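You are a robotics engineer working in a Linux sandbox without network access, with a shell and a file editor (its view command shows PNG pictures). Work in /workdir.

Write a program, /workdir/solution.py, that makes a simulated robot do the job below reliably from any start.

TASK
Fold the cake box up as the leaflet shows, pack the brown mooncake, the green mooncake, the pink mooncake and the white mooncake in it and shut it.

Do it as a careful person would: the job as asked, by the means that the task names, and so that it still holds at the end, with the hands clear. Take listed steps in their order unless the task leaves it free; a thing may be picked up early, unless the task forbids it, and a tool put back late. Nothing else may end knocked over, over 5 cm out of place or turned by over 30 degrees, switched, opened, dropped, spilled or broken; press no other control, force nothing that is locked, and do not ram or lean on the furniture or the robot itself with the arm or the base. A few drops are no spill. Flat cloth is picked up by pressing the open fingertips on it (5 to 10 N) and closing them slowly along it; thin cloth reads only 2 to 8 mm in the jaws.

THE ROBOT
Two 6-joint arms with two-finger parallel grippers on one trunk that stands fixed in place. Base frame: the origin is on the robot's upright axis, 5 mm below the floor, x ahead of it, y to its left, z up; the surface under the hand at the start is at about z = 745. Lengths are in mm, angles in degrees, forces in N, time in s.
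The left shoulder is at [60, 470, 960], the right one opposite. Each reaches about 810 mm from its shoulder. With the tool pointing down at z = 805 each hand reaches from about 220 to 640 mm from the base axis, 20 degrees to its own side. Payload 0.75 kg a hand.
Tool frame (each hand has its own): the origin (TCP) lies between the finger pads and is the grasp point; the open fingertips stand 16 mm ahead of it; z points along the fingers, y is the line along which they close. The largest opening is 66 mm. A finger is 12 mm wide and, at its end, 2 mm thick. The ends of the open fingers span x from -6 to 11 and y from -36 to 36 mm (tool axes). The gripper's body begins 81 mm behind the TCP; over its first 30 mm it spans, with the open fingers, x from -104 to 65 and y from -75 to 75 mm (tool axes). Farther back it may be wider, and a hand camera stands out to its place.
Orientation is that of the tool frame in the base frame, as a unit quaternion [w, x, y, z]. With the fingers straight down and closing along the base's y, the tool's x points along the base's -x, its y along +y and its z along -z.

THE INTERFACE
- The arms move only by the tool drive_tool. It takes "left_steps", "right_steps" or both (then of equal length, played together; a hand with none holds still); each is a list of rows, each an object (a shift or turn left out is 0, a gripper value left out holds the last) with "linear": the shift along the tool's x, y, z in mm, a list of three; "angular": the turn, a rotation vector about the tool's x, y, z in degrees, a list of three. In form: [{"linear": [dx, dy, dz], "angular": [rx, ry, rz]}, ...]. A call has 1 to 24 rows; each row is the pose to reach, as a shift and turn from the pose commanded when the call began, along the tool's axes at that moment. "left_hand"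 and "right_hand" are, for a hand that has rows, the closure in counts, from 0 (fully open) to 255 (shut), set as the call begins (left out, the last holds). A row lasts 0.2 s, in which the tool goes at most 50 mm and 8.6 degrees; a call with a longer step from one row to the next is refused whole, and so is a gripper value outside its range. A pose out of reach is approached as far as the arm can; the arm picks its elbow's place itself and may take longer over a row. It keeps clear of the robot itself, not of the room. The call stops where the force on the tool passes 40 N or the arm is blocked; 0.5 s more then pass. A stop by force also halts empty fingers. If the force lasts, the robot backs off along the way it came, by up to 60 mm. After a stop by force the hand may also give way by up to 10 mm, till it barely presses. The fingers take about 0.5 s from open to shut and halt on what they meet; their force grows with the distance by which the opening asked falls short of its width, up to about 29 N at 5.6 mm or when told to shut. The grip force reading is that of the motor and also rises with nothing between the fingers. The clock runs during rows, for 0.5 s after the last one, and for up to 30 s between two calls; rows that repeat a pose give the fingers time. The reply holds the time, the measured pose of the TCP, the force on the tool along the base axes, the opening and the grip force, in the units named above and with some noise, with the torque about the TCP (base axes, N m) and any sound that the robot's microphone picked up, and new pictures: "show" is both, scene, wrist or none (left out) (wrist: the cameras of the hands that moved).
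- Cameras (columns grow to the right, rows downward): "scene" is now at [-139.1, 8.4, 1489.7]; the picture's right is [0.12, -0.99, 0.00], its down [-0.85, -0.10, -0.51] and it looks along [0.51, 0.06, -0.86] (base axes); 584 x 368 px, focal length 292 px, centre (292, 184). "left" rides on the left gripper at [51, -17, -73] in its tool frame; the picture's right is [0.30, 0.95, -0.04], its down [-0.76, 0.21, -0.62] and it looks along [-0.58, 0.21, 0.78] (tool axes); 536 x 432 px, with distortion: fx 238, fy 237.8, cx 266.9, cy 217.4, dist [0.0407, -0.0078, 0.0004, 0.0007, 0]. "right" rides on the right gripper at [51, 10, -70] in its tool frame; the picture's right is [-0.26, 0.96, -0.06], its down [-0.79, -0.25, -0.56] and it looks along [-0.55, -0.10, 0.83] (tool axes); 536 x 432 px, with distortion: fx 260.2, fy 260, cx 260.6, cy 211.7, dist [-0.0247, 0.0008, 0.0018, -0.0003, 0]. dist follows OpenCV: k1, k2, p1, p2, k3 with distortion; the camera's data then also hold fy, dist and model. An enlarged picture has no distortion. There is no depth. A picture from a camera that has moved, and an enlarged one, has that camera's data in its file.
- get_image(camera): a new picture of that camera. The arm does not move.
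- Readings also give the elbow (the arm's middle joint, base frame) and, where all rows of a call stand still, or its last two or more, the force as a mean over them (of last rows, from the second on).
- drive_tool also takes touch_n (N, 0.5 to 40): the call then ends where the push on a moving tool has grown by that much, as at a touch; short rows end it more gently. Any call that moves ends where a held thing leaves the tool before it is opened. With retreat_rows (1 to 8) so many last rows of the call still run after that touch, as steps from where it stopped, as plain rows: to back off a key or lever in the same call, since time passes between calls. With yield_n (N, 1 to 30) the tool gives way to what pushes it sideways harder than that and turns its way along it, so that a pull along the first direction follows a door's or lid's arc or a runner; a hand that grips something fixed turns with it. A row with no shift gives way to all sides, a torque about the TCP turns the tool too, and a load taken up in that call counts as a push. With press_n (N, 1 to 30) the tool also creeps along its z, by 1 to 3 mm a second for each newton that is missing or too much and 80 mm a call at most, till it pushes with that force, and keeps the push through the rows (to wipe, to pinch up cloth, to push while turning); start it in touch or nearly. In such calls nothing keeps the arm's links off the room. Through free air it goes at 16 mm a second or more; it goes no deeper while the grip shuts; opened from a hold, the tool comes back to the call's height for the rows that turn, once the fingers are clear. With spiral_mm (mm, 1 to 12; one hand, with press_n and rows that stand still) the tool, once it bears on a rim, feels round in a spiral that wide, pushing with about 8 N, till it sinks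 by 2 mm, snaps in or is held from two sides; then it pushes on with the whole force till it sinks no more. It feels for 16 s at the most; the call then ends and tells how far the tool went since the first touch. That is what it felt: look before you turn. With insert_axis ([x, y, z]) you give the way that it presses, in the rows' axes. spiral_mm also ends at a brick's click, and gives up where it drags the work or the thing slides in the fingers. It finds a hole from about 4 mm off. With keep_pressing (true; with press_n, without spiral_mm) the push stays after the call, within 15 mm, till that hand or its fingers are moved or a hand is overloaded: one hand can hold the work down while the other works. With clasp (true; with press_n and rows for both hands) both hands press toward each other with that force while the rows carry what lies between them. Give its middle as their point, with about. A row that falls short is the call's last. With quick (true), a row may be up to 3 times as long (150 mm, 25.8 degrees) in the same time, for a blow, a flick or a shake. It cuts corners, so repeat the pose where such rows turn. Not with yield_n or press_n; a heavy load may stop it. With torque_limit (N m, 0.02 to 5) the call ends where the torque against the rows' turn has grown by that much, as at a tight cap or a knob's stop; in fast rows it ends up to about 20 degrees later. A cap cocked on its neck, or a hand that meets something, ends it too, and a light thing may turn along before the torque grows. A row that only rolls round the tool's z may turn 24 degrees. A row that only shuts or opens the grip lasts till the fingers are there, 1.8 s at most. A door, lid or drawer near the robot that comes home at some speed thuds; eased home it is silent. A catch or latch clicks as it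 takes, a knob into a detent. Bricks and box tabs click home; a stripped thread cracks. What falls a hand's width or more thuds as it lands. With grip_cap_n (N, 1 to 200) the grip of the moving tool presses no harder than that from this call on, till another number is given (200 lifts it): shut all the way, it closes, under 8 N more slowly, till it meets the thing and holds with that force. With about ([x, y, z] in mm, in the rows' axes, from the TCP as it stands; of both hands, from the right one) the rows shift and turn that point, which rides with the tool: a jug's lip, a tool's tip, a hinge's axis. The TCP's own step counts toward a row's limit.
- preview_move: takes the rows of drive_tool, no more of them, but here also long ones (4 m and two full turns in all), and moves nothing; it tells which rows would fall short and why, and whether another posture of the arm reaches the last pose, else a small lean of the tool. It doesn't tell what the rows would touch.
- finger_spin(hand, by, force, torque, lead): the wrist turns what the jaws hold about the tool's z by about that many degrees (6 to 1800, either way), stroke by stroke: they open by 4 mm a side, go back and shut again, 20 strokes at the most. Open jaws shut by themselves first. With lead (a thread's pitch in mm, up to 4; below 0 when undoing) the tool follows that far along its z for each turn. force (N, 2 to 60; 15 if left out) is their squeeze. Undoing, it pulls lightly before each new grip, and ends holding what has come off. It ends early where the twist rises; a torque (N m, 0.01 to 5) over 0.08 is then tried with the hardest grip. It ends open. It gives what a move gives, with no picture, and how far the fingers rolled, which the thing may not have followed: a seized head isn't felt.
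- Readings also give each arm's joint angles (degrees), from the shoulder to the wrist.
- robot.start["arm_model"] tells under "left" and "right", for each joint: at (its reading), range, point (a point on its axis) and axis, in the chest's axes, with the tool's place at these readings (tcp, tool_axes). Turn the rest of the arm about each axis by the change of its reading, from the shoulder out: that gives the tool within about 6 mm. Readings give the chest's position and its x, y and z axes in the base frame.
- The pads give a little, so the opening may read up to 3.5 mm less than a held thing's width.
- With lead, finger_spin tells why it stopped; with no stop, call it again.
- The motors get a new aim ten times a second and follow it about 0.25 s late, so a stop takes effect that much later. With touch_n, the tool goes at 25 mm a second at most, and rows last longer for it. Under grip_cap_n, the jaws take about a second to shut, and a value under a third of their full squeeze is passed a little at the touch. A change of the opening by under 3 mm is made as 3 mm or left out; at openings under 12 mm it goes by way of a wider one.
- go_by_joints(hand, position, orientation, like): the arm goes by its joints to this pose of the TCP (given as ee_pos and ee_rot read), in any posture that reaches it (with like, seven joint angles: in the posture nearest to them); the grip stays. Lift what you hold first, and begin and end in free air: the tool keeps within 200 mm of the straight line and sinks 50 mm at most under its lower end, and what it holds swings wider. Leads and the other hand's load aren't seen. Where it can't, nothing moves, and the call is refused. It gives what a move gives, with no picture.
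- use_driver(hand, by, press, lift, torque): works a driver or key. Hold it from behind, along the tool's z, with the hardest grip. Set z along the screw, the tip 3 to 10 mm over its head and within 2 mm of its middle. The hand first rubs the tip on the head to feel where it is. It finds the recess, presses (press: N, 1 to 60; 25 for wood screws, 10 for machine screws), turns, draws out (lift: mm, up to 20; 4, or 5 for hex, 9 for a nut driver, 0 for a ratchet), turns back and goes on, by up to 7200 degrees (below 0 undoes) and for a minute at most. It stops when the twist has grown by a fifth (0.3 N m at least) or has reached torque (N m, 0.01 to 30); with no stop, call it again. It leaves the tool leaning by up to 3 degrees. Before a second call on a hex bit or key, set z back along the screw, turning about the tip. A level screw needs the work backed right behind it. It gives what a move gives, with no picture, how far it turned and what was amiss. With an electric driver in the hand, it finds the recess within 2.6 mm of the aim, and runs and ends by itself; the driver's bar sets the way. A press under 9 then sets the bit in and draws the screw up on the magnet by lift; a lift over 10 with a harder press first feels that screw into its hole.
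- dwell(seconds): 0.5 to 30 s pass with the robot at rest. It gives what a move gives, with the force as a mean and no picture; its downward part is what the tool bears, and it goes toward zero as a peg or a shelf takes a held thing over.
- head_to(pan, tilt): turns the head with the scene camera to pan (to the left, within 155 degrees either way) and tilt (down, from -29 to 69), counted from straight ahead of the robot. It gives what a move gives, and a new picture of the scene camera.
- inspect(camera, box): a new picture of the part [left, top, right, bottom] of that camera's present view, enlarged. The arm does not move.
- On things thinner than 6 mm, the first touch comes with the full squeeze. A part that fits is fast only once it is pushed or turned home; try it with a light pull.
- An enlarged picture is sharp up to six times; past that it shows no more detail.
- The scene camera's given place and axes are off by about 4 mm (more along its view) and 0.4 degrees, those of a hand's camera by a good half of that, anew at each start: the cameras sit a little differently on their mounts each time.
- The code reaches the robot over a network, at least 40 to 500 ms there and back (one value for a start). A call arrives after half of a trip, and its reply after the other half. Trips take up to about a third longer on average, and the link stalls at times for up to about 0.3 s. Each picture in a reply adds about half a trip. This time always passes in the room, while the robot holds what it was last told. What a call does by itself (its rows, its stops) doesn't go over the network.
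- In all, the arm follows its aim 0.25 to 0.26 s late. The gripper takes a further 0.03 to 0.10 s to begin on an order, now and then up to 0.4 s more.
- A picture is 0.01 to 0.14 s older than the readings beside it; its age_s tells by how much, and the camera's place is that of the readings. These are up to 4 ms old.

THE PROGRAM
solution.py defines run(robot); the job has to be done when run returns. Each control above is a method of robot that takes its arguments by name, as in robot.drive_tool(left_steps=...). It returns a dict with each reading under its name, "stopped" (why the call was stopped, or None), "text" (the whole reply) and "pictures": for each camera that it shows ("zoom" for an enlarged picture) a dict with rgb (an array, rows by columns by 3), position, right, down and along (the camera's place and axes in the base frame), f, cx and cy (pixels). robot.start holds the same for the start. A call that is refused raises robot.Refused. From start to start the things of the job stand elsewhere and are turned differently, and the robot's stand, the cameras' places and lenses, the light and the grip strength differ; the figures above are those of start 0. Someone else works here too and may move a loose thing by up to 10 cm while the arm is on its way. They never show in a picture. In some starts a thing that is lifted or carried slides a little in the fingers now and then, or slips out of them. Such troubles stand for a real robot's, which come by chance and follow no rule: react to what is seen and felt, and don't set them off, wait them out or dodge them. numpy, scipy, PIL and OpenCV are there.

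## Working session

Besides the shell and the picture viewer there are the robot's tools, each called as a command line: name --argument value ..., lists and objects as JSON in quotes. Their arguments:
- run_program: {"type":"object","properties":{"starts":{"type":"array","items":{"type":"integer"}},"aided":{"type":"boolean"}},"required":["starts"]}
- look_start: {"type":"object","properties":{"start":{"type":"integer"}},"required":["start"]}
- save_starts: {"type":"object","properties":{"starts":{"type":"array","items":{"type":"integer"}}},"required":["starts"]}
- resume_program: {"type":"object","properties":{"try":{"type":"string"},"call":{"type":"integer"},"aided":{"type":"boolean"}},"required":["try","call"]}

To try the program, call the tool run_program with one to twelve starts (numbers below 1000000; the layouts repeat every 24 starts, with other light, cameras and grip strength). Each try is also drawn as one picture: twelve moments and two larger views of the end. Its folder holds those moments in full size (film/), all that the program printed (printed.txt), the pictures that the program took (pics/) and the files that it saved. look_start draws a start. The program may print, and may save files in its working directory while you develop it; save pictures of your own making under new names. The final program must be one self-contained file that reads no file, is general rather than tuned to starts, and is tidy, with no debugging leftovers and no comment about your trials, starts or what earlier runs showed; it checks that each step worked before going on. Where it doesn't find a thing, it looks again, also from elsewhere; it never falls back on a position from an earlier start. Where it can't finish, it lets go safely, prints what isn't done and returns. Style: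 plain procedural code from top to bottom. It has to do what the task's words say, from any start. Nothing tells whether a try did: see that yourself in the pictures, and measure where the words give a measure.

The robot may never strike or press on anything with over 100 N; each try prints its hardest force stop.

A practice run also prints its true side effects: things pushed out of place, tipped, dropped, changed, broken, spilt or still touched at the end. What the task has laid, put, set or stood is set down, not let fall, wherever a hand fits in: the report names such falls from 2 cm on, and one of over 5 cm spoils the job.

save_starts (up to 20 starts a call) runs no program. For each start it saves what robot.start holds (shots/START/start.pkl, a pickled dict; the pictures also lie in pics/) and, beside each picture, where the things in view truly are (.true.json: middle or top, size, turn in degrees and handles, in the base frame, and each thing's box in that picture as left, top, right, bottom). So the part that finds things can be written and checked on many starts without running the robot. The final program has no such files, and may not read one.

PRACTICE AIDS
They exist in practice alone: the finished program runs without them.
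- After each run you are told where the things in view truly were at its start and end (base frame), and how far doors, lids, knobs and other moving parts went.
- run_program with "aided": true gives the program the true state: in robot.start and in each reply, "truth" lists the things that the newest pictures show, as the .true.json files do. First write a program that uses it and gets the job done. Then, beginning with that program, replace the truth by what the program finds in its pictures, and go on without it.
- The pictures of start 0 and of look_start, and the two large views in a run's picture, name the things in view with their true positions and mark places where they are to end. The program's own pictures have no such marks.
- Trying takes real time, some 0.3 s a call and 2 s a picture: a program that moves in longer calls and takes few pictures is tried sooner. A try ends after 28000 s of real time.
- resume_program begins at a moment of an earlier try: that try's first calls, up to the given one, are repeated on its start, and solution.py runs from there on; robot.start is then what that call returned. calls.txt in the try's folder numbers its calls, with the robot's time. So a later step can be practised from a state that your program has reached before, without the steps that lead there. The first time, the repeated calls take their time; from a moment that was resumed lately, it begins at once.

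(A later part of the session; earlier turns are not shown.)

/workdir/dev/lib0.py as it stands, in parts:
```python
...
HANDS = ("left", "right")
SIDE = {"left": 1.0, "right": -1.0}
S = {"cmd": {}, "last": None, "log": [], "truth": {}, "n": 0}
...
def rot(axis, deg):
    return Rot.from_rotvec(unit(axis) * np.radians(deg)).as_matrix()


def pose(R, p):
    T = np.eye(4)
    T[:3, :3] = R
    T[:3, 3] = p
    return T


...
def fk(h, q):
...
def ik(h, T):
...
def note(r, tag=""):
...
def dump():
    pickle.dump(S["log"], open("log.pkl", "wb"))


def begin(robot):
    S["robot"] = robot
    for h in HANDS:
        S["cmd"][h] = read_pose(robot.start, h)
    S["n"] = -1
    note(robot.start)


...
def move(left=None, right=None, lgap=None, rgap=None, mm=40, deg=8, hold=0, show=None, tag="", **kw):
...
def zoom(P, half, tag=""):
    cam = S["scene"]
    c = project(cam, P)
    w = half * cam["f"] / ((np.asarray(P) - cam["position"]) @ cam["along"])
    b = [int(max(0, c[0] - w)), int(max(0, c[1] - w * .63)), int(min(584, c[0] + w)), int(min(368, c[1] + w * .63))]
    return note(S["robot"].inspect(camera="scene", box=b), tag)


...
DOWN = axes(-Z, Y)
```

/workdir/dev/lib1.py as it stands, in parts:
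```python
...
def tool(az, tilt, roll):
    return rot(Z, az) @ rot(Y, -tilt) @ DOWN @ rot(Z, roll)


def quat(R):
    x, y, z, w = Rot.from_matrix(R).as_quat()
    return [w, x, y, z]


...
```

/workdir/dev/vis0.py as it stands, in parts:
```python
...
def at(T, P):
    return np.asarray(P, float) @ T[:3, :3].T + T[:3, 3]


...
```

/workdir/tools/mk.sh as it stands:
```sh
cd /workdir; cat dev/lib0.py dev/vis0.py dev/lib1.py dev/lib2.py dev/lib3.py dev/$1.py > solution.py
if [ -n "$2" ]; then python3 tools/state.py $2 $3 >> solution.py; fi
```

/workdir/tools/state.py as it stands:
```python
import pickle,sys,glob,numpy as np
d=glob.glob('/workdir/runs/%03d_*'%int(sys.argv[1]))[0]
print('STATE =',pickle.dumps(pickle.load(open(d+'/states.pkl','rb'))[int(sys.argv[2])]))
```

View /tmp/m1.png

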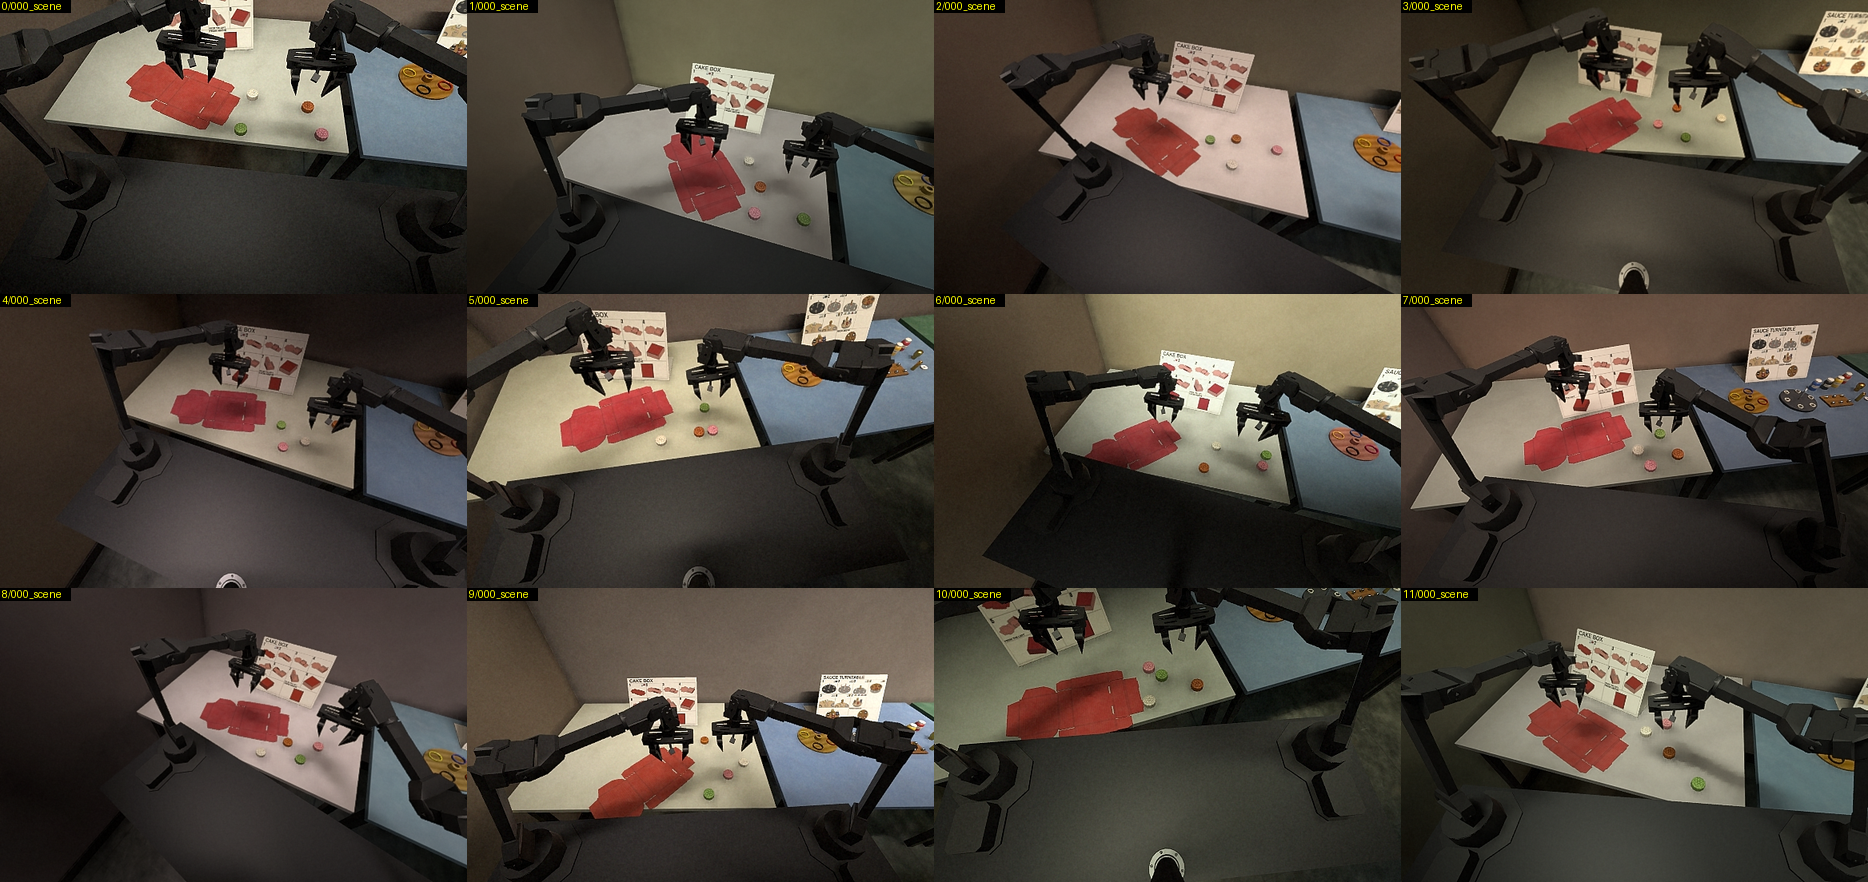

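View /tmp/m2.png

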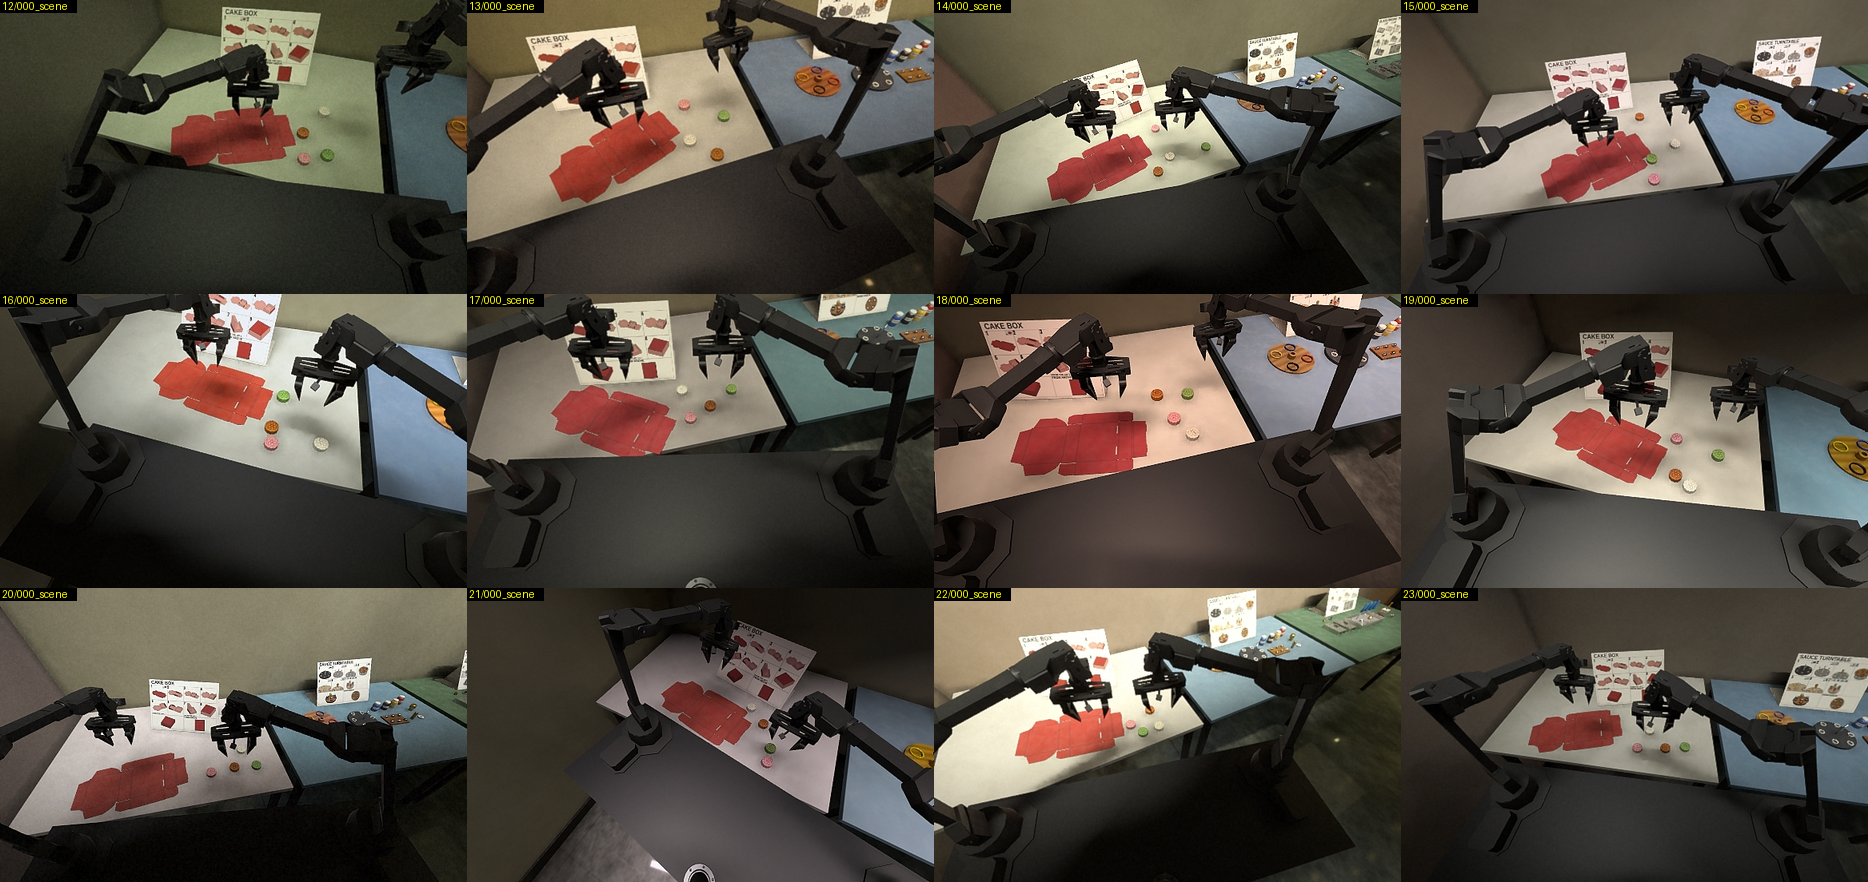

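```bash
cd /workdir && cat > dev/e21.py <<'EOF'

def jump(h, T):
    q = ik(h, T)[0]
    r = S['robot'].go_by_joints(hand=h, position=T[:3, 3].tolist(), orientation=quat(T[:3, :3]), like=[q[0], q[1], 0, q[2], q[3], q[4], q[5]])
    S['cmd'][h] = T
    note(r, 'jump')


def jmove(h, T, **kw):
    q0, q = ik(h, S['cmd'][h])[0], ik(h, T)[0]
    return move(**{h: [fk(h, q0 + (q - q0) * u)[0] for u in np.linspace(0, 1, 9)[1:]]}, **kw)


def run(robot):
    begin(robot)
    REST = {h: pose(DOWN, [300, 560 * SIDE[h], 980]) for h in HANDS}
    for h in HANDS:
        jump(h, REST[h])
    r = note(robot.head_to(pan=10, tilt=52), 'head')
    S['scene'] = r['pictures']['scene']
    b = S['truth']['cake box']; B = pose(rot(Z, b['yaw']), b['centre'])
    zoom([470, -110, 745], 390, 'tile')
    zoom([470, 380, 745], 440, 'tile')
    zoom(at(B, [0, 60, 0]), 300, 'blank')
    rng = np.random.default_rng(1)
    for h in HANDS:
        s = SIDE[h]; views = []
        for k in range(20000):
            aim = at(B, [0, -40 + 60 * s, 0])
            R = rot(np.r_[rng.normal(size=2), 0], rng.uniform(0, 35)) @ tool(-s * 50, 10, rng.uniform(-160, 160))
            a = R @ [-.57, .15 * s, .8]
            p = aim + np.r_[rng.normal(size=2) * 60, 0] - a * rng.uniform(180, 330 + k * .03) - R @ [50, 0, -72]
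            T = pose(R, p); q, d = ik(h, T)
            if d > 595 or q[1] > 66 or abs(q[5]) > 165 or abs(q[3]) > 80 or not 25 < q[4] < 120 or a[2] > -.45 or p[2] < B[2, 3] + 80 or not 300 < p[0] < B[0, 3] + 60 or fk(h, q)[2][0] < 220: continue
            views.append((q[5], T))
            if len(views) == 10: break
        print(h, k, len(views))
        for _, T in sorted(views, key=lambda v: v[0]):
            jmove(h, T, hold=1, show='wrist', tag='cal')
        for c in ('brown', 'green', 'pink', 'white'):
            p = np.array(S['truth'][c + ' mooncake']['centre'])
            v = p - [60, 470 * s, 0]
            far = np.hypot(*(p - [60, -470, 0])[:2]) > 700
            if far != (h == 'left'): continue
            for tilt in (20, 30, 40, 50):
                R = tool(np.degrees(np.arctan2(v[1], v[0])), tilt, 0)
                if ik(h, pose(R, p))[1] < 580: break
            jmove(h, pose(R, p - 80 * R[:, 2] + 60 * Z))
            jmove(h, pose(R, p - 60 * R[:, 2] + 20 * Z), hold=1, show='wrist', tag='cake ' + c)
            jmove(h, pose(R, p - 80 * R[:, 2] + 60 * Z))
        jmove(h, REST[h])
    dump()
EOF
sh tools/mk.sh e21; df -h /workdir | tail -1
```

```text
/dev/vda        252G  2.5G   79G   3% /
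```

run_program --starts '[0,1,2,3,4,5,6,7,8,9,10,11]' --aided true

```text
start 0: the program ran to its end; ended at 103 s after 42 calls; force stops 0; side effects: none; picture: runs/051_start0/film.png
truly, at the start (base frame, mm): cake box middle [538.0, 267.0, 747.0], turned -20.0 degrees; brown mooncake middle [522.0, -210.0, 759.0], turned -67.0 degrees; cake box inside top [538.0, 269.0, 748.0], turned -20.0 degrees; green mooncake middle [382.0, 49.0, 759.0], turned -173.0 degrees; pink mooncake middle [393.0, -256.0, 759.0], turned -83.0 degrees; white mooncake middle [564.0, 18.0, 759.0], turned 136.0 degrees; cake box left front ear middle [397.0, 210.0, 747.0], turned to -0.0 degrees (shut 90.0, open 0.0); cake box inner wall middle [483.0, 117.0, 747.0], turned to -0.0 degrees (shut 90.0, open 0.0); cake box wall top middle [492.0, 144.0, 747.0], turned to -0.0 degrees (shut 90.0, open 0.0); cake box left side middle [432.0, 306.0, 747.0], turned to -0.0 degrees (shut 90.0, open 0.0); cake box front wall middle [502.0, 171.0, 747.0], turned to -0.0 degrees (shut 90.0, open 0.0); cake box left back ear middle [467.0, 401.0, 747.0], turned to 0.0 degrees (shut 90.0, open 0.0); cake box right front ear middle [607.0, 132.0, 747.0], turned to -0.0 degrees (shut 90.0, open 0.0)
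truly, at the end (base frame, mm): cake box middle [538.0, 267.0, 747.0], turned -20.0 degrees; brown mooncake middle [522.0, -210.0, 759.0], turned -67.0 degrees; cake box inside top [538.0, 269.0, 748.0], turned -20.0 degrees; green mooncake middle [382.0, 49.0, 759.0], turned -173.0 degrees; pink mooncake middle [393.0, -256.0, 759.0], turned -83.0 degrees; white mooncake middle [564.0, 18.0, 759.0], turned 136.0 degrees; cake box left lid wing middle [512.0, 492.0, 747.0], turned to 0.0 degrees (shut 90.0, open 0.0); cake box left back ear middle [467.0, 401.0, 747.0], turned to 0.0 degrees (shut 90.0, open 0.0); cake box left side middle [432.0, 306.0, 747.0], turned to -0.0 degrees (shut 90.0, open 0.0); cake box lid middle [606.0, 454.0, 747.0], turned to 0.0 degrees (shut 90.0, open 0.0); cake box back wall middle [573.0, 363.0, 747.0], turned to -0.0 degrees (shut 90.0, open 0.0); cake box lid flap middle [638.0, 541.0, 747.0], turned to 0.0 degrees (shut 90.0, open 0.0); cake box left front ear middle [397.0, 210.0, 747.0], turned to -0.0 degrees (shut 90.0, open 0.0)
truly, parts that move: cake box left front ear turns from 90 (shut) to 0 (open) degrees: -0 at the start, -0 to -0 on the way, -0 at the end; cake box inner wall turns from 90 (shut) to 0 (open) degrees: -0 at the start, -0 to -0 on the way, -0 at the end; cake box wall top turns from 90 (shut) to 0 (open) degrees: -0 at the start, -0 to -0 on the way, -0 at the end; cake box left side turns from 90 (shut) to 0 (open) degrees: -0 at the start, -0 to -0 on the way, -0 at the end; cake box front wall turns from 90 (shut) to 0 (open) degrees: -0 at the start, -0 to -0 on the way, -0 at the end; cake box left back ear turns from 90 (shut) to 0 (open) degrees: 0 at the start, 0 to 0 on the way, 0 at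 the end; cake box right front ear turns from 90 (shut) to 0 (open) degrees: -0 at the start, -0 to -0 on the way, -0 at the end; cake box left lid wing turns from 90 (shut) to 0 (open) degrees: 0 at the start, 0 to 0 on the way, 0 at the end
left 18 10
right 111 10

start 1: the program ran to its end; ended at 131 s after 43 calls; force stops 0; side effects: none; picture: runs/051_start1/film.png
truly, at the start (base frame, mm): cake box middle [415.0, 168.0, 746.0], turned -52.0 degrees; brown mooncake middle [429.0, -67.0, 757.0], turned 45.0 degrees; cake box inside top [416.0, 169.0, 748.0], turned -52.0 degrees; green mooncake middle [331.0, -234.0, 757.0], turned -106.0 degrees; pink mooncake middle [303.0, -58.0, 757.0], turned -11.0 degrees; white mooncake middle [554.0, -1.0, 757.0], turned 128.0 degrees; cake box right front ear middle [402.0, 17.0, 746.0], turned to -0.0 degrees (shut 90.0, open 0.0); cake box front wall middle [334.0, 105.0, 746.0], turned to -0.0 degrees (shut 90.0, open 0.0); cake box wall top middle [311.0, 88.0, 746.0], turned to -0.0 degrees (shut 90.0, open 0.0); cake box left front ear middle [265.0, 194.0, 746.0], turned to -0.0 degrees (shut 90.0, open 0.0); cake box inner wall middle [289.0, 70.0, 746.0], turned to -0.0 degrees (shut 90.0, open 0.0); cake box left side middle [346.0, 257.0, 746.0], turned to -0.0 degrees (shut 90.0, open 0.0); cake box right side middle [484.0, 79.0, 746.0], turned to -0.0 degrees (shut 90.0, open 0.0); cake box back wall middle [496.0, 231.0, 746.0], turned to -0.0 degrees (shut 90.0, open 0.0); cake box left back ear middle [427.0, 319.0, 746.0], turned to 0.0 degrees (shut 90.0, open 0.0); cake box right back ear middle [564.0, 142.0, 746.0], turned to 0.0 degrees (shut 90.0, open 0.0)
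truly, at the end (base frame, mm): cake box middle [415.0, 168.0, 746.0], turned -52.0 degrees; brown mooncake middle [429.0, -67.0, 757.0], turned 45.0 degrees; cake box inside top [416.0, 169.0, 748.0], turned -52.0 degrees; green mooncake middle [331.0, -234.0, 757.0], turned -106.0 degrees; pink mooncake middle [303.0, -58.0, 757.0], turned -11.0 degrees; white mooncake middle [554.0, -1.0, 757.0], turned 128.0 degrees; cake box left back ear middle [427.0, 319.0, 746.0], turned to 0.0 degrees (shut 90.0, open 0.0); cake box left lid wing middle [513.0, 372.0, 746.0], turned to 0.0 degrees (shut 90.0, open 0.0); cake box left side middle [346.0, 257.0, 746.0], turned to -0.0 degrees (shut 90.0, open 0.0); cake box left front ear middle [265.0, 194.0, 746.0], turned to -0.0 degrees (shut 90.0, open 0.0); cake box back wall middle [496.0, 231.0, 746.0], turned to -0.0 degrees (shut 90.0, open 0.0); cake box lid middle [573.0, 290.0, 746.0], turned to 0.0 degrees (shut 90.0, open 0.0)
truly, parts that move: cake box right front ear turns from 90 (shut) to 0 (open) degrees: -0 at the start, -0 to -0 on the way, -0 at the end; cake box front wall turns from 90 (shut) to 0 (open) degrees: -0 at the start, -0 to -0 on the way, -0 at the end; cake box wall top turns from 90 (shut) to 0 (open) degrees: -0 at the start, -0 to -0 on the way, -0 at the end; cake box left front ear turns from 90 (shut) to 0 (open) degrees: -0 at the start, -0 to -0 on the way, -0 at the end; cake box inner wall turns from 90 (shut) to 0 (open) degrees: -0 at the start, -0 to -0 on the way, -0 at the end; cake box left side turns from 90 (shut) to 0 (open) degrees: -0 at the start, -0 to -0 on the way, -0 at the end; cake box right side turns from 90 (shut) to 0 (open) degrees: -0 at the start,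 -0 to -0 on the way, -0 at the end; cake box back wall turns from 90 (shut) to 0 (open) degrees: -0 at the start, -0 to -0 on the way, -0 at the end
left 21 10
right 74 10

start 2: the program ran to its end; ended at 115 s after 43 calls; force stops 0; side effects: none; picture: runs/051_start2/film.png
truly, at the start (base frame, mm): cake box middle [381.0, 364.0, 745.0], turned -17.0 degrees; brown mooncake middle [579.0, 55.0, 758.0], turned -123.0 degrees; cake box inside top [382.0, 366.0, 747.0], turned -17.0 degrees; green mooncake middle [510.0, 165.0, 758.0], turned -58.0 degrees; pink mooncake middle [605.0, -133.0, 758.0], turned 92.0 degrees; white mooncake middle [420.0, 26.0, 758.0], turned 105.0 degrees; cake box left side middle [274.0, 397.0, 745.0], turned to -0.0 degrees (shut 90.0, open 0.0); cake box back wall middle [411.0, 462.0, 745.0], turned to -0.0 degrees (shut 90.0, open 0.0); cake box front wall middle [352.0, 266.0, 745.0], turned to -0.0 degrees (shut 90.0, open 0.0); cake box left back ear middle [303.0, 494.0, 745.0], turned to 0.0 degrees (shut 90.0, open 0.0); cake box left front ear middle [244.0, 298.0, 745.0], turned to -0.0 degrees (shut 90.0, open 0.0); cake box wall top middle [343.0, 239.0, 745.0], turned to -0.0 degrees (shut 90.0, open 0.0); cake box right side middle [489.0, 332.0, 745.0], turned to -0.0 degrees (shut 90.0, open 0.0); cake box right back ear middle [518.0, 429.0, 745.0], turned to 0.0 degrees (shut 90.0, open 0.0); cake box inner wall middle [335.0, 211.0, 745.0], turned to -0.0 degrees (shut 90.0, open 0.0); cake box right front ear middle [459.0, 234.0, 745.0], turned to -0.0 degrees (shut 90.0, open 0.0)
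truly, at the end (base frame, mm): cake box middle [381.0, 364.0, 745.0], turned -17.0 degrees; brown mooncake middle [579.0, 55.0, 758.0], turned -123.0 degrees; cake box inside top [382.0, 366.0, 747.0], turned -17.0 degrees; green mooncake middle [510.0, 165.0, 758.0], turned -58.0 degrees; pink mooncake middle [605.0, -133.0, 758.0], turned 92.0 degrees; white mooncake middle [420.0, 26.0, 758.0], turned 105.0 degrees; cake box left lid wing middle [342.0, 587.0, 745.0], turned to 0.0 degrees (shut 90.0, open 0.0); cake box left back ear middle [303.0, 494.0, 745.0], turned to 0.0 degrees (shut 90.0, open 0.0); cake box lid middle [439.0, 555.0, 745.0], turned to 0.0 degrees (shut 90.0, open 0.0); cake box back wall middle [411.0, 462.0, 745.0], turned to -0.0 degrees (shut 90.0, open 0.0); cake box left side middle [274.0, 397.0, 745.0], turned to -0.0 degrees (shut 90.0, open 0.0); cake box lid flap middle [465.0, 644.0, 745.0], turned to 0.0 degrees (shut 90.0, open 0.0); cake box right lid wing middle [537.0, 529.0, 745.0], turned to 0.0 degrees (shut 90.0, open 0.0); cake box right back ear middle [518.0, 429.0, 745.0], turned to 0.0 degrees (shut 90.0, open 0.0); cake box left front ear middle [244.0, 298.0, 745.0], turned to -0.0 degrees (shut 90.0, open 0.0); cake box right side middle [489.0, 332.0, 745.0], turned to -0.0 degrees (shut 90.0, open 0.0)
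truly, parts that move: cake box left side turns from 90 (shut) to 0 (open) degrees: -0 at the start, -0 to -0 on the way, -0 at the end; cake box back wall turns from 90 (shut) to 0 (open) degrees: -0 at the start, -0 to -0 on the way, -0 at the end; cake box front wall turns from 90 (shut) to 0 (open) degrees: -0 at the start, -0 to -0 on the way, -0 at the end; cake box left back ear turns from 90 (shut) to 0 (open) degrees: 0 at the start, 0 to 0 on the way, 0 at the end; cake box left front ear turns from 90 (shut) to 0 (open) degrees: -0 at the start, -0 to -0 on the way, -0 at the end; cake box wall top turns from 90 (shut) to 0 (open) degrees: -0 at the start, -0 to -0 on the way, -0 at the end; cake box right side turns from 90 (shut) to 0 (open) degrees: -0 at the start, -0 to -0 on the way, -0 at the end; cake box right back ear turns from 90 (shut) to 0 (open) degrees: 0 at the start, 0 to 0 on the way, 0 at the end
left 23 10
right 414 10

start 3: the program ran to its end; ended at 122 s after 43 calls; force stops 0; side effects: none; picture: runs/051_start3/film.png
truly, at the start (base frame, mm): cake box middle [385.0, 264.0, 747.0], turned 44.0 degrees; brown mooncake middle [541.0, -91.0, 758.0], turned -8.0 degrees; cake box inside top [384.0, 265.0, 749.0], turned 44.0 degrees; green mooncake middle [366.0, -144.0, 758.0], turned 115.0 degrees; pink mooncake middle [420.0, -7.0, 758.0], turned -58.0 degrees; white mooncake middle [510.0, -311.0, 758.0], turned -84.0 degrees; cake box left side middle [304.0, 186.0, 747.0], turned to 0.0 degrees (shut 90.0, open 0.0); cake box left front ear middle [375.0, 112.0, 747.0], turned to -0.0 degrees (shut 90.0, open 0.0); cake box left back ear middle [233.0, 260.0, 747.0], turned to 0.0 degrees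 (shut 90.0, open 0.0); cake box front wall middle [455.0, 190.0, 747.0], turned to -0.0 degrees (shut 90.0, open 0.0); cake box back wall middle [314.0, 338.0, 747.0], turned to -0.0 degrees (shut 90.0, open 0.0); cake box wall top middle [475.0, 169.0, 747.0], turned to -0.0 degrees (shut 90.0, open 0.0); cake box inner wall middle [495.0, 148.0, 747.0], turned to -0.0 degrees (shut 90.0, open 0.0); cake box left lid wing middle [171.0, 340.0, 747.0], turned to 0.0 degrees (shut 90.0, open 0.0); cake box right side middle [466.0, 341.0, 747.0], turned to -0.0 degrees (shut 90.0, open 0.0); cake box lid middle [247.0, 408.0, 747.0], turned to -0.0 degrees (shut 90.0, open 0.0)
truly, at the end (base frame, mm): cake box middle [385.0, 264.0, 747.0], turned 44.0 degrees; brown mooncake middle [541.0, -91.0, 758.0], turned -8.0 degrees; cake box inside top [384.0, 265.0, 749.0], turned 44.0 degrees; green mooncake middle [366.0, -144.0, 758.0], turned 115.0 degrees; pink mooncake middle [420.0, -7.0, 758.0], turned -58.0 degrees; white mooncake middle [510.0, -311.0, 758.0], turned -84.0 degrees; cake box right lid wing middle [318.0, 480.0, 747.0], turned to 0.0 degrees (shut 90.0, open 0.0); cake box lid flap middle [183.0, 474.0, 747.0], turned to 0.0 degrees (shut 90.0, open 0.0); cake box lid middle [247.0, 408.0, 747.0], turned to -0.0 degrees (shut 90.0, open 0.0); cake box right back ear middle [395.0, 415.0, 747.0], turned to 0.0 degrees (shut 90.0, open 0.0); cake box back wall middle [314.0, 338.0, 747.0], turned to -0.0 degrees (shut 90.0, open 0.0); cake box left lid wing middle [171.0, 340.0, 747.0], turned to 0.0 degrees (shut 90.0, open 0.0); cake box right side middle [466.0, 341.0, 747.0], turned to -0.0 degrees (shut 90.0, open 0.0); cake box left back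 ear middle [233.0, 260.0, 747.0], turned to 0.0 degrees (shut 90.0, open 0.0); cake box left side middle [304.0, 186.0, 747.0], turned to 0.0 degrees (shut 90.0, open 0.0); cake box right front ear middle [536.0, 267.0, 747.0], turned to -0.0 degrees (shut 90.0, open 0.0)
truly, parts that move: cake box left side turns from 90 (shut) to 0 (open) degrees: 0 at the start, 0 to 0 on the way, 0 at the end; cake box left front ear turns from 90 (shut) to 0 (open) degrees: -0 at the start, -0 to -0 on the way, -0 at the end; cake box left back ear turns from 90 (shut) to 0 (open) degrees: 0 at the start, 0 to 0 on the way, 0 at the end; cake box front wall turns from 90 (shut) to 0 (open) degrees: -0 at the start, -0 to -0 on the way, -0 at the end; cake box back wall turns from 90 (shut) to 0 (open) degrees: -0 at the start, -0 to -0 on the way, -0 at the end; cake box wall top turns from 90 (shut) to 0 (open) degrees: -0 at the start, -0 to -0 on the way, -0 at the end; cake box inner wall turns from 90 (shut) to 0 (open) degrees: -0 at the start, -0 to -0 on the way, -0 at the end; cake box left lid wing turns from 90 (shut) to 0 (open) degrees: 0 at the start, 0 to 0 on the way, 0 at the end
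left 36 10
right 93 10

start 4: the program ran to its end; ended at 112 s after 42 calls; force stops 0; side effects: none; picture: runs/051_start4/film.png
truly, at the start (base frame, mm): cake box middle [496.0, 279.0, 735.0], turned 14.0 degrees; brown mooncake middle [583.0, -253.0, 745.0], turned -13.0 degrees; cake box inside top [495.0, 281.0, 736.0], turned 14.0 degrees; green mooncake middle [481.0, 5.0, 745.0], turned 24.0 degrees; pink mooncake middle [360.0, -32.0, 745.0], turned -58.0 degrees; white mooncake middle [425.0, -121.0, 745.0], turned -47.0 degrees; cake box left side middle [387.0, 252.0, 735.0], turned to -0.0 degrees (shut 90.0, open 0.0); cake box left front ear middle [412.0, 153.0, 735.0], turned to -0.0 degrees (shut 90.0, open 0.0); cake box left back ear middle [362.0, 351.0, 735.0], turned to 0.0 degrees (shut 90.0, open 0.0); cake box front wall middle [521.0, 180.0, 735.0], turned to -0.0 degrees (shut 90.0, open 0.0); cake box back wall middle [471.0, 378.0, 735.0], turned to -0.0 degrees (shut 90.0, open 0.0); cake box wall top middle [528.0, 152.0, 735.0], turned to -0.0 degrees (shut 90.0, open 0.0); cake box inner wall middle [535.0, 124.0, 735.0], turned to -0.0 degrees (shut 90.0, open 0.0); cake box right side middle [605.0, 307.0, 735.0], turned to -0.0 degrees (shut 90.0, open 0.0); cake box left lid wing middle [348.0, 451.0, 735.0], turned to 0.0 degrees (shut 90.0, open 0.0); cake box right front ear middle [629.0, 207.0, 735.0], turned to -0.0 degrees (shut 90.0, open 0.0)
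truly, at the end (base frame, mm): cake box middle [496.0, 279.0, 735.0], turned 14.0 degrees; brown mooncake middle [583.0, -253.0, 745.0], turned -13.0 degrees; cake box inside top [495.0, 281.0, 736.0], turned 14.0 degrees; green mooncake middle [481.0, 5.0, 745.0], turned 24.0 degrees; pink mooncake middle [360.0, -32.0, 745.0], turned -58.0 degrees; white mooncake middle [425.0, -121.0, 745.0], turned -47.0 degrees; cake box left lid wing middle [348.0, 451.0, 735.0], turned to 0.0 degrees (shut 90.0, open 0.0); cake box lid flap middle [425.0, 562.0, 735.0], turned to 0.0 degrees (shut 90.0, open 0.0); cake box lid middle [447.0, 473.0, 735.0], turned to 0.0 degrees (shut 90.0, open 0.0); cake box left back ear middle [362.0, 351.0, 735.0], turned to 0.0 degrees (shut 90.0, open 0.0); cake box back wall middle [471.0, 378.0, 735.0], turned to -0.0 degrees (shut 90.0, open 0.0); cake box right lid wing middle [545.0, 500.0, 735.0], turned to 0.0 degrees (shut 90.0, open 0.0); cake box left side middle [387.0, 252.0, 735.0], turned to -0.0 degrees (shut 90.0, open 0.0); cake box right back ear middle [580.0, 405.0, 735.0], turned to 0.0 degrees (shut 90.0, open 0.0)
truly, parts that move: cake box left side turns from 90 (shut) to 0 (open) degrees: -0 at the start, -0 to -0 on the way, -0 at the end; cake box left front ear turns from 90 (shut) to 0 (open) degrees: -0 at the start, -0 to -0 on the way, -0 at the end; cake box left back ear turns from 90 (shut) to 0 (open) degrees: 0 at the start, 0 to 0 on the way, 0 at the end; cake box front wall turns from 90 (shut) to 0 (open) degrees: -0 at the start, -0 to -0 on the way, -0 at the end; cake box back wall turns from 90 (shut) to 0 (open) degrees: -0 at the start, -0 to -0 on the way, -0 at the end; cake box wall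 top turns from 90 (shut) to 0 (open) degrees: -0 at the start, -0 to -0 on the way, -0 at the end; cake box inner wall turns from 90 (shut) to 0 (open) degrees: -0 at the start, -0 to -0 on the way, -0 at the end; cake box right side turns from 90 (shut) to 0 (open) degrees: -0 at the start, -0 to -0 on the way, -0 at the end
left 16 10
right 137 10

start 5: the program ran to its end; ended at 111 s after 43 calls; force stops 0; side effects: none; picture: runs/051_start5/film.png
truly, at the start (base frame, mm): cake box middle [491.0, 219.0, 748.0], turned 15.0 degrees; brown mooncake middle [327.0, -81.0, 759.0], turned 70.0 degrees; cake box inside top [491.0, 221.0, 749.0], turned 15.0 degrees; green mooncake middle [458.0, -128.0, 759.0], turned 52.0 degrees; pink mooncake middle [326.0, -142.0, 759.0], turned 121.0 degrees; white mooncake middle [308.0, 86.0, 759.0], turned -141.0 degrees; cake box left side middle [383.0, 190.0, 748.0], turned to -0.0 degrees (shut 90.0, open 0.0); cake box left front ear middle [410.0, 91.0, 748.0], turned to -0.0 degrees (shut 90.0, open 0.0); cake box left back ear middle [356.0, 288.0, 748.0], turned to 0.0 degrees (shut 90.0, open 0.0); cake box inner wall middle [533.0, 65.0, 748.0], turned to -0.0 degrees (shut 90.0, open 0.0); cake box wall top middle [525.0, 93.0, 748.0], turned to -0.0 degrees (shut 90.0, open 0.0); cake box front wall middle [518.0, 121.0, 748.0], turned to -0.0 degrees (shut 90.0, open 0.0); cake box back wall middle [464.0, 318.0, 748.0], turned to -0.0 degrees (shut 90.0, open 0.0); cake box left lid wing middle [340.0, 388.0, 748.0], turned to 0.0 degrees (shut 90.0, open 0.0); cake box lid middle [439.0, 412.0, 748.0], turned to 0.0 degrees (shut 90.0, open 0.0); cake box right side middle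 [599.0, 249.0, 748.0], turned to -0.0 degrees (shut 90.0, open 0.0)
truly, at the end (base frame, mm): cake box middle [491.0, 219.0, 748.0], turned 15.0 degrees; brown mooncake middle [327.0, -81.0, 759.0], turned 70.0 degrees; cake box inside top [491.0, 221.0, 749.0], turned 15.0 degrees; green mooncake middle [458.0, -128.0, 759.0], turned 52.0 degrees; pink mooncake middle [326.0, -142.0, 759.0], turned 121.0 degrees; white mooncake middle [308.0, 86.0, 759.0], turned -141.0 degrees; cake box lid flap middle [414.0, 501.0, 748.0], turned to 0.0 degrees (shut 90.0, open 0.0); cake box left lid wing middle [340.0, 388.0, 748.0], turned to 0.0 degrees (shut 90.0, open 0.0); cake box lid middle [439.0, 412.0, 748.0], turned to 0.0 degrees (shut 90.0, open 0.0); cake box right lid wing middle [536.0, 441.0, 748.0], turned to 0.0 degrees (shut 90.0, open 0.0); cake box left back ear middle [356.0, 288.0, 748.0], turned to 0.0 degrees (shut 90.0, open 0.0); cake box back wall middle [464.0, 318.0, 748.0], turned to -0.0 degrees (shut 90.0, open 0.0); cake box right back ear middle [572.0, 347.0, 748.0], turned to 0.0 degrees (shut 90.0, open 0.0); cake box left side middle [383.0, 190.0, 748.0], turned to -0.0 degrees (shut 90.0, open 0.0)
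truly, parts that move: cake box left side turns from 90 (shut) to 0 (open) degrees: -0 at the start, -0 to -0 on the way, -0 at the end; cake box left front ear turns from 90 (shut) to 0 (open) degrees: -0 at the start, -0 to -0 on the way, -0 at the end; cake box left back ear turns from 90 (shut) to 0 (open) degrees: 0 at the start, 0 to 0 on the way, 0 at the end; cake box inner wall turns from 90 (shut) to 0 (open) degrees: -0 at the start, -0 to -0 on the way, -0 at the end; cake box wall top turns from 90 (shut) to 0 (open) degrees: -0 at the start, -0 to -0 on the way, -0 at the end; cake box front wall turns from 90 (shut) to 0 (open) degrees: -0 at the start, -0 to -0 on the way, -0 at the end; cake box back wall turns from 90 (shut) to 0 (open) degrees: -0 at the start, -0 to -0 on the way, -0 at the end; cake box left lid wing turns from 90 (shut) to 0 (open) degrees: 0 at the start, 0 to 0 on the way, 0 at the end
left 16 10
right 79 10

start 6: the program ran to its end; ended at 112 s after 42 calls; force stops 0; side effects: none; picture: runs/051_start6/film.png
truly, at the start (base frame, mm): cake box middle [398.0, 308.0, 741.0], turned 46.0 degrees; brown mooncake middle [321.0, -23.0, 753.0], turned -119.0 degrees; cake box inside top [397.0, 310.0, 742.0], turned 46.0 degrees; green mooncake middle [479.0, -309.0, 753.0], turned 41.0 degrees; pink mooncake middle [409.0, -289.0, 753.0], turned -88.0 degrees; white mooncake middle [467.0, -64.0, 753.0], turned 174.0 degrees; cake box left front ear middle [396.0, 157.0, 741.0], turned to -0.0 degrees (shut 90.0, open 0.0); cake box left side middle [321.0, 227.0, 741.0], turned to 0.0 degrees (shut 90.0, open 0.0); cake box front wall middle [473.0, 238.0, 741.0], turned to -0.0 degrees (shut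 90.0, open 0.0); cake box wall top middle [494.0, 218.0, 741.0], turned to -0.0 degrees (shut 90.0, open 0.0); cake box inner wall middle [514.0, 198.0, 741.0], turned to -0.0 degrees (shut 90.0, open 0.0); cake box left back ear middle [248.0, 297.0, 741.0], turned to 0.0 degrees (shut 90.0, open 0.0); cake box back wall middle [324.0, 379.0, 741.0], turned to -0.0 degrees (shut 90.0, open 0.0); cake box right front ear middle [550.0, 319.0, 741.0], turned to -0.0 degrees (shut 90.0, open 0.0); cake box right side middle [476.0, 390.0, 741.0], turned to -0.0 degrees (shut 90.0, open 0.0); cake box right back ear middle [402.0, 460.0, 741.0], turned to 0.0 degrees (shut 90.0, open 0.0)
truly, at the end (base frame, mm): cake box middle [398.0, 308.0, 741.0], turned 46.0 degrees; brown mooncake middle [321.0, -23.0, 753.0], turned -119.0 degrees; cake box inside top [397.0, 310.0, 742.0], turned 46.0 degrees; green mooncake middle [479.0, -309.0, 753.0], turned 41.0 degrees; pink mooncake middle [409.0, -289.0, 753.0], turned -88.0 degrees; white mooncake middle [467.0, -64.0, 753.0], turned 174.0 degrees; cake box right lid wing middle [322.0, 521.0, 741.0], turned to 0.0 degrees (shut 90.0, open 0.0); cake box lid middle [254.0, 446.0, 741.0], turned to -0.0 degrees (shut 90.0, open 0.0); cake box lid flap middle [187.0, 509.0, 741.0], turned to 0.0 degrees (shut 90.0, open 0.0); cake box right back ear middle [402.0, 460.0, 741.0], turned to 0.0 degrees (shut 90.0, open 0.0); cake box back wall middle [324.0, 379.0, 741.0], turned to -0.0 degrees (shut 90.0, open 0.0); cake box left lid wing middle [182.0, 374.0, 741.0], turned to 0.0 degrees (shut 90.0, open 0.0); cake box right side middle [476.0, 390.0, 741.0], turned to -0.0 degrees (shut 90.0, open 0.0); cake box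 left back ear middle [248.0, 297.0, 741.0], turned to 0.0 degrees (shut 90.0, open 0.0); cake box left side middle [321.0, 227.0, 741.0], turned to 0.0 degrees (shut 90.0, open 0.0); cake box right front ear middle [550.0, 319.0, 741.0], turned to -0.0 degrees (shut 90.0, open 0.0)
truly, parts that move: cake box left front ear turns from 90 (shut) to 0 (open) degrees: -0 at the start, -0 to -0 on the way, -0 at the end; cake box left side turns from 90 (shut) to 0 (open) degrees: 0 at the start, 0 to 0 on the way, 0 at the end; cake box front wall turns from 90 (shut) to 0 (open) degrees: -0 at the start, -0 to -0 on the way, -0 at the end; cake box wall top turns from 90 (shut) to 0 (open) degrees: -0 at the start, -0 to -0 on the way, -0 at the end; cake box inner wall turns from 90 (shut) to 0 (open) degrees: -0 at the start, -0 to -0 on the way, -0 at the end; cake box left back ear turns from 90 (shut) to 0 (open) degrees: 0 at the start, 0 to 0 on the way, 0 at the end; cake box back wall turns from 90 (shut) to 0 (open) degrees: -0 at the start, -0 to -0 on the way, -0 at the end; cake box right front ear turns from 90 (shut) to 0 (open) degrees: -0 at the start, -0 to -0 on the way, -0 at the end
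left 24 10
right 277 10

start 7: the program ran to its end; ended at 105 s after 42 calls; force stops 0; side effects: none; picture: runs/051_start7/film.png
truly, at the start (base frame, mm): cake box middle [493.0, 294.0, 745.0], turned 28.0 degrees; brown mooncake middle [417.0, -125.0, 755.0], turned 61.0 degrees; cake box inside top [493.0, 295.0, 746.0], turned 28.0 degrees; green mooncake middle [530.0, -41.0, 755.0], turned 18.0 degrees; pink mooncake middle [342.0, -7.0, 755.0], turned 8.0 degrees; white mooncake middle [416.0, 55.0, 755.0], turned 7.0 degrees; cake box left side middle [394.0, 242.0, 745.0], turned to -0.0 degrees (shut 90.0, open 0.0); cake box back wall middle [446.0, 384.0, 745.0], turned to -0.0 degrees (shut 90.0, open 0.0); cake box left back ear middle [347.0, 332.0, 745.0], turned to 0.0 degrees (shut 90.0, open 0.0); cake box front wall middle [541.0, 203.0, 745.0], turned to -0.0 degrees (shut 90.0, open 0.0); cake box left front ear middle [441.0, 151.0, 745.0], turned to -0.0 degrees (shut 90.0, open 0.0); cake box right side middle [593.0, 346.0, 745.0], turned to -0.0 degrees (shut 90.0, open 0.0); cake box right back ear middle [545.0, 436.0, 745.0], turned to 0.0 degrees (shut 90.0, open 0.0); cake box wall top middle [554.0, 178.0, 745.0], turned to -0.0 degrees (shut 90.0, open 0.0); cake box lid middle [401.0, 470.0, 745.0], turned to 0.0 degrees (shut 90.0, open 0.0); cake box left lid wing middle [310.0, 426.0, 745.0], turned to 0.0 degrees (shut 90.0, open 0.0)
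truly, at the end (base frame, mm): cake box middle [493.0, 294.0, 745.0], turned 28.0 degrees; brown mooncake middle [417.0, -125.0, 755.0], turned 61.0 degrees; cake box inside top [493.0, 295.0, 746.0], turned 28.0 degrees; green mooncake middle [530.0, -41.0, 755.0], turned 18.0 degrees; pink mooncake middle [342.0, -7.0, 755.0], turned 8.0 degrees; white mooncake middle [416.0, 55.0, 755.0], turned 7.0 degrees; cake box lid flap middle [358.0, 552.0, 745.0], turned to 0.0 degrees (shut 90.0, open 0.0); cake box left lid wing middle [310.0, 426.0, 745.0], turned to 0.0 degrees (shut 90.0, open 0.0); cake box lid middle [401.0, 470.0, 745.0], turned to 0.0 degrees (shut 90.0, open 0.0); cake box right lid wing middle [489.0, 520.0, 745.0], turned to 0.0 degrees (shut 90.0, open 0.0); cake box back wall middle [446.0, 384.0, 745.0], turned to -0.0 degrees (shut 90.0, open 0.0); cake box left back ear middle [347.0, 332.0, 745.0], turned to 0.0 degrees (shut 90.0, open 0.0); cake box right back ear middle [545.0, 436.0, 745.0], turned to 0.0 degrees (shut 90.0, open 0.0); cake box left side middle [394.0, 242.0, 745.0], turned to -0.0 degrees (shut 90.0, open 0.0); cake box right side middle [593.0, 346.0, 745.0], turned to -0.0 degrees (shut 90.0, open 0.0)
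truly, parts that move: cake box left side turns from 90 (shut) to 0 (open) degrees: -0 at the start, -0 to -0 on the way, -0 at the end; cake box back wall turns from 90 (shut) to 0 (open) degrees: -0 at the start, -0 to -0 on the way, -0 at the end; cake box left back ear turns from 90 (shut) to 0 (open) degrees: 0 at the start, 0 to 0 on the way, 0 at the end; cake box front wall turns from 90 (shut) to 0 (open) degrees: -0 at the start, -0 to -0 on the way, -0 at the end; cake box left front ear turns from 90 (shut) to 0 (open) degrees: -0 at the start, -0 to -0 on the way, -0 at the end; cake box right side turns from 90 (shut) to 0 (open) degrees: -0 at the start, -0 to -0 on the way, -0 at the end; cake box right back ear turns from 90 (shut) to 0 (open) degrees: 0 at the start, 0 to 0 on the way, 0 at the end; cake box wall top turns from 90 (shut) to 0 (open) degrees: -0 at the start, -0 to -0 on the way, -0 at the end
left 16 10
right 265 10

start 8: the program ran to its end; ended at 108 s after 42 calls; force stops 0; side effects: none; picture: runs/051_start8/film.png
truly, at the start (base frame, mm): cake box middle [490.0, 354.0, 737.0], turned 23.0 degrees; brown mooncake middle [445.0, 134.0, 748.0], turned 106.0 degrees; cake box inside top [489.0, 355.0, 738.0], turned 23.0 degrees; green mooncake middle [389.0, 42.0, 748.0], turned -179.0 degrees; pink mooncake middle [512.0, 0.0, 748.0], turned 134.0 degrees; white mooncake middle [312.0, 213.0, 748.0], turned 155.0 degrees; cake box left back ear middle [347.0, 405.0, 737.0], turned to 0.0 degrees (shut 90.0, open 0.0); cake box left side middle [386.0, 311.0, 737.0], turned to -0.0 degrees (shut 90.0, open 0.0); cake box back wall middle [450.0, 448.0, 737.0], turned to -0.0 degrees (shut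 90.0, open 0.0); cake box left lid wing middle [318.0, 502.0, 737.0], turned to 0.0 degrees (shut 90.0, open 0.0); cake box lid middle [413.0, 538.0, 737.0], turned to 0.0 degrees (shut 90.0, open 0.0); cake box left front ear middle [426.0, 216.0, 737.0], turned to -0.0 degrees (shut 90.0, open 0.0); cake box front wall middle [529.0, 259.0, 737.0], turned to -0.0 degrees (shut 90.0, open 0.0); cake box right back ear middle [554.0, 491.0, 737.0], turned to 0.0 degrees (shut 90.0, open 0.0); cake box right side middle [593.0, 397.0, 737.0], turned to -0.0 degrees (shut 90.0, open 0.0); cake box wall top middle [540.0, 233.0, 737.0], turned to -0.0 degrees (shut 90.0, open 0.0)
truly, at the end (base frame, mm): cake box middle [490.0, 354.0, 737.0], turned 23.0 degrees; brown mooncake middle [445.0, 134.0, 748.0], turned 106.0 degrees; cake box inside top [489.0, 355.0, 738.0], turned 23.0 degrees; green mooncake middle [389.0, 42.0, 748.0], turned -179.0 degrees; pink mooncake middle [512.0, 0.0, 748.0], turned 134.0 degrees; white mooncake middle [312.0, 213.0, 748.0], turned 155.0 degrees; cake box left lid wing middle [318.0, 502.0, 737.0], turned to 0.0 degrees (shut 90.0, open 0.0); cake box lid flap middle [378.0, 623.0, 737.0], turned to 0.0 degrees (shut 90.0, open 0.0); cake box lid middle [413.0, 538.0, 737.0], turned to 0.0 degrees (shut 90.0, open 0.0); cake box left back ear middle [347.0, 405.0, 737.0], turned to 0.0 degrees (shut 90.0, open 0.0); cake box back wall middle [450.0, 448.0, 737.0], turned to -0.0 degrees (shut 90.0, open 0.0); cake box right lid wing middle [506.0, 579.0, 737.0], turned to 0.0 degrees (shut 90.0, open 0.0); cake box left side middle [386.0, 311.0, 737.0], turned to -0.0 degrees (shut 90.0, open 0.0); cake box right back ear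 middle [554.0, 491.0, 737.0], turned to 0.0 degrees (shut 90.0, open 0.0); cake box right side middle [593.0, 397.0, 737.0], turned to -0.0 degrees (shut 90.0, open 0.0); cake box left front ear middle [426.0, 216.0, 737.0], turned to -0.0 degrees (shut 90.0, open 0.0)
truly, parts that move: cake box left back ear turns from 90 (shut) to 0 (open) degrees: 0 at the start, 0 to 0 on the way, 0 at the end; cake box left side turns from 90 (shut) to 0 (open) degrees: -0 at the start, -0 to -0 on the way, -0 at the end; cake box back wall turns from 90 (shut) to 0 (open) degrees: -0 at the start, -0 to -0 on the way, -0 at the end; cake box left lid wing turns from 90 (shut) to 0 (open) degrees: 0 at the start, 0 to 0 on the way, 0 at the end; cake box lid turns from 90 (shut) to 0 (open) degrees: 0 at the start, 0 to 0 on the way, 0 at the end; cake box left front ear turns from 90 (shut) to 0 (open) degrees: -0 at the start, -0 to -0 on the way, -0 at the end; cake box front wall turns from 90 (shut) to 0 (open) degrees: -0 at the start, -0 to -0 on the way, -0 at the end; cake box right back ear turns from 90 (shut) to 0 (open) degrees: 0 at the start, 0 to 0 on the way, 0 at the end
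left 16 10
right 539 10

start 9: the program ran to its end; ended at 113 s after 42 calls; force stops 0; side effects: none; picture: runs/051_start9/film.png
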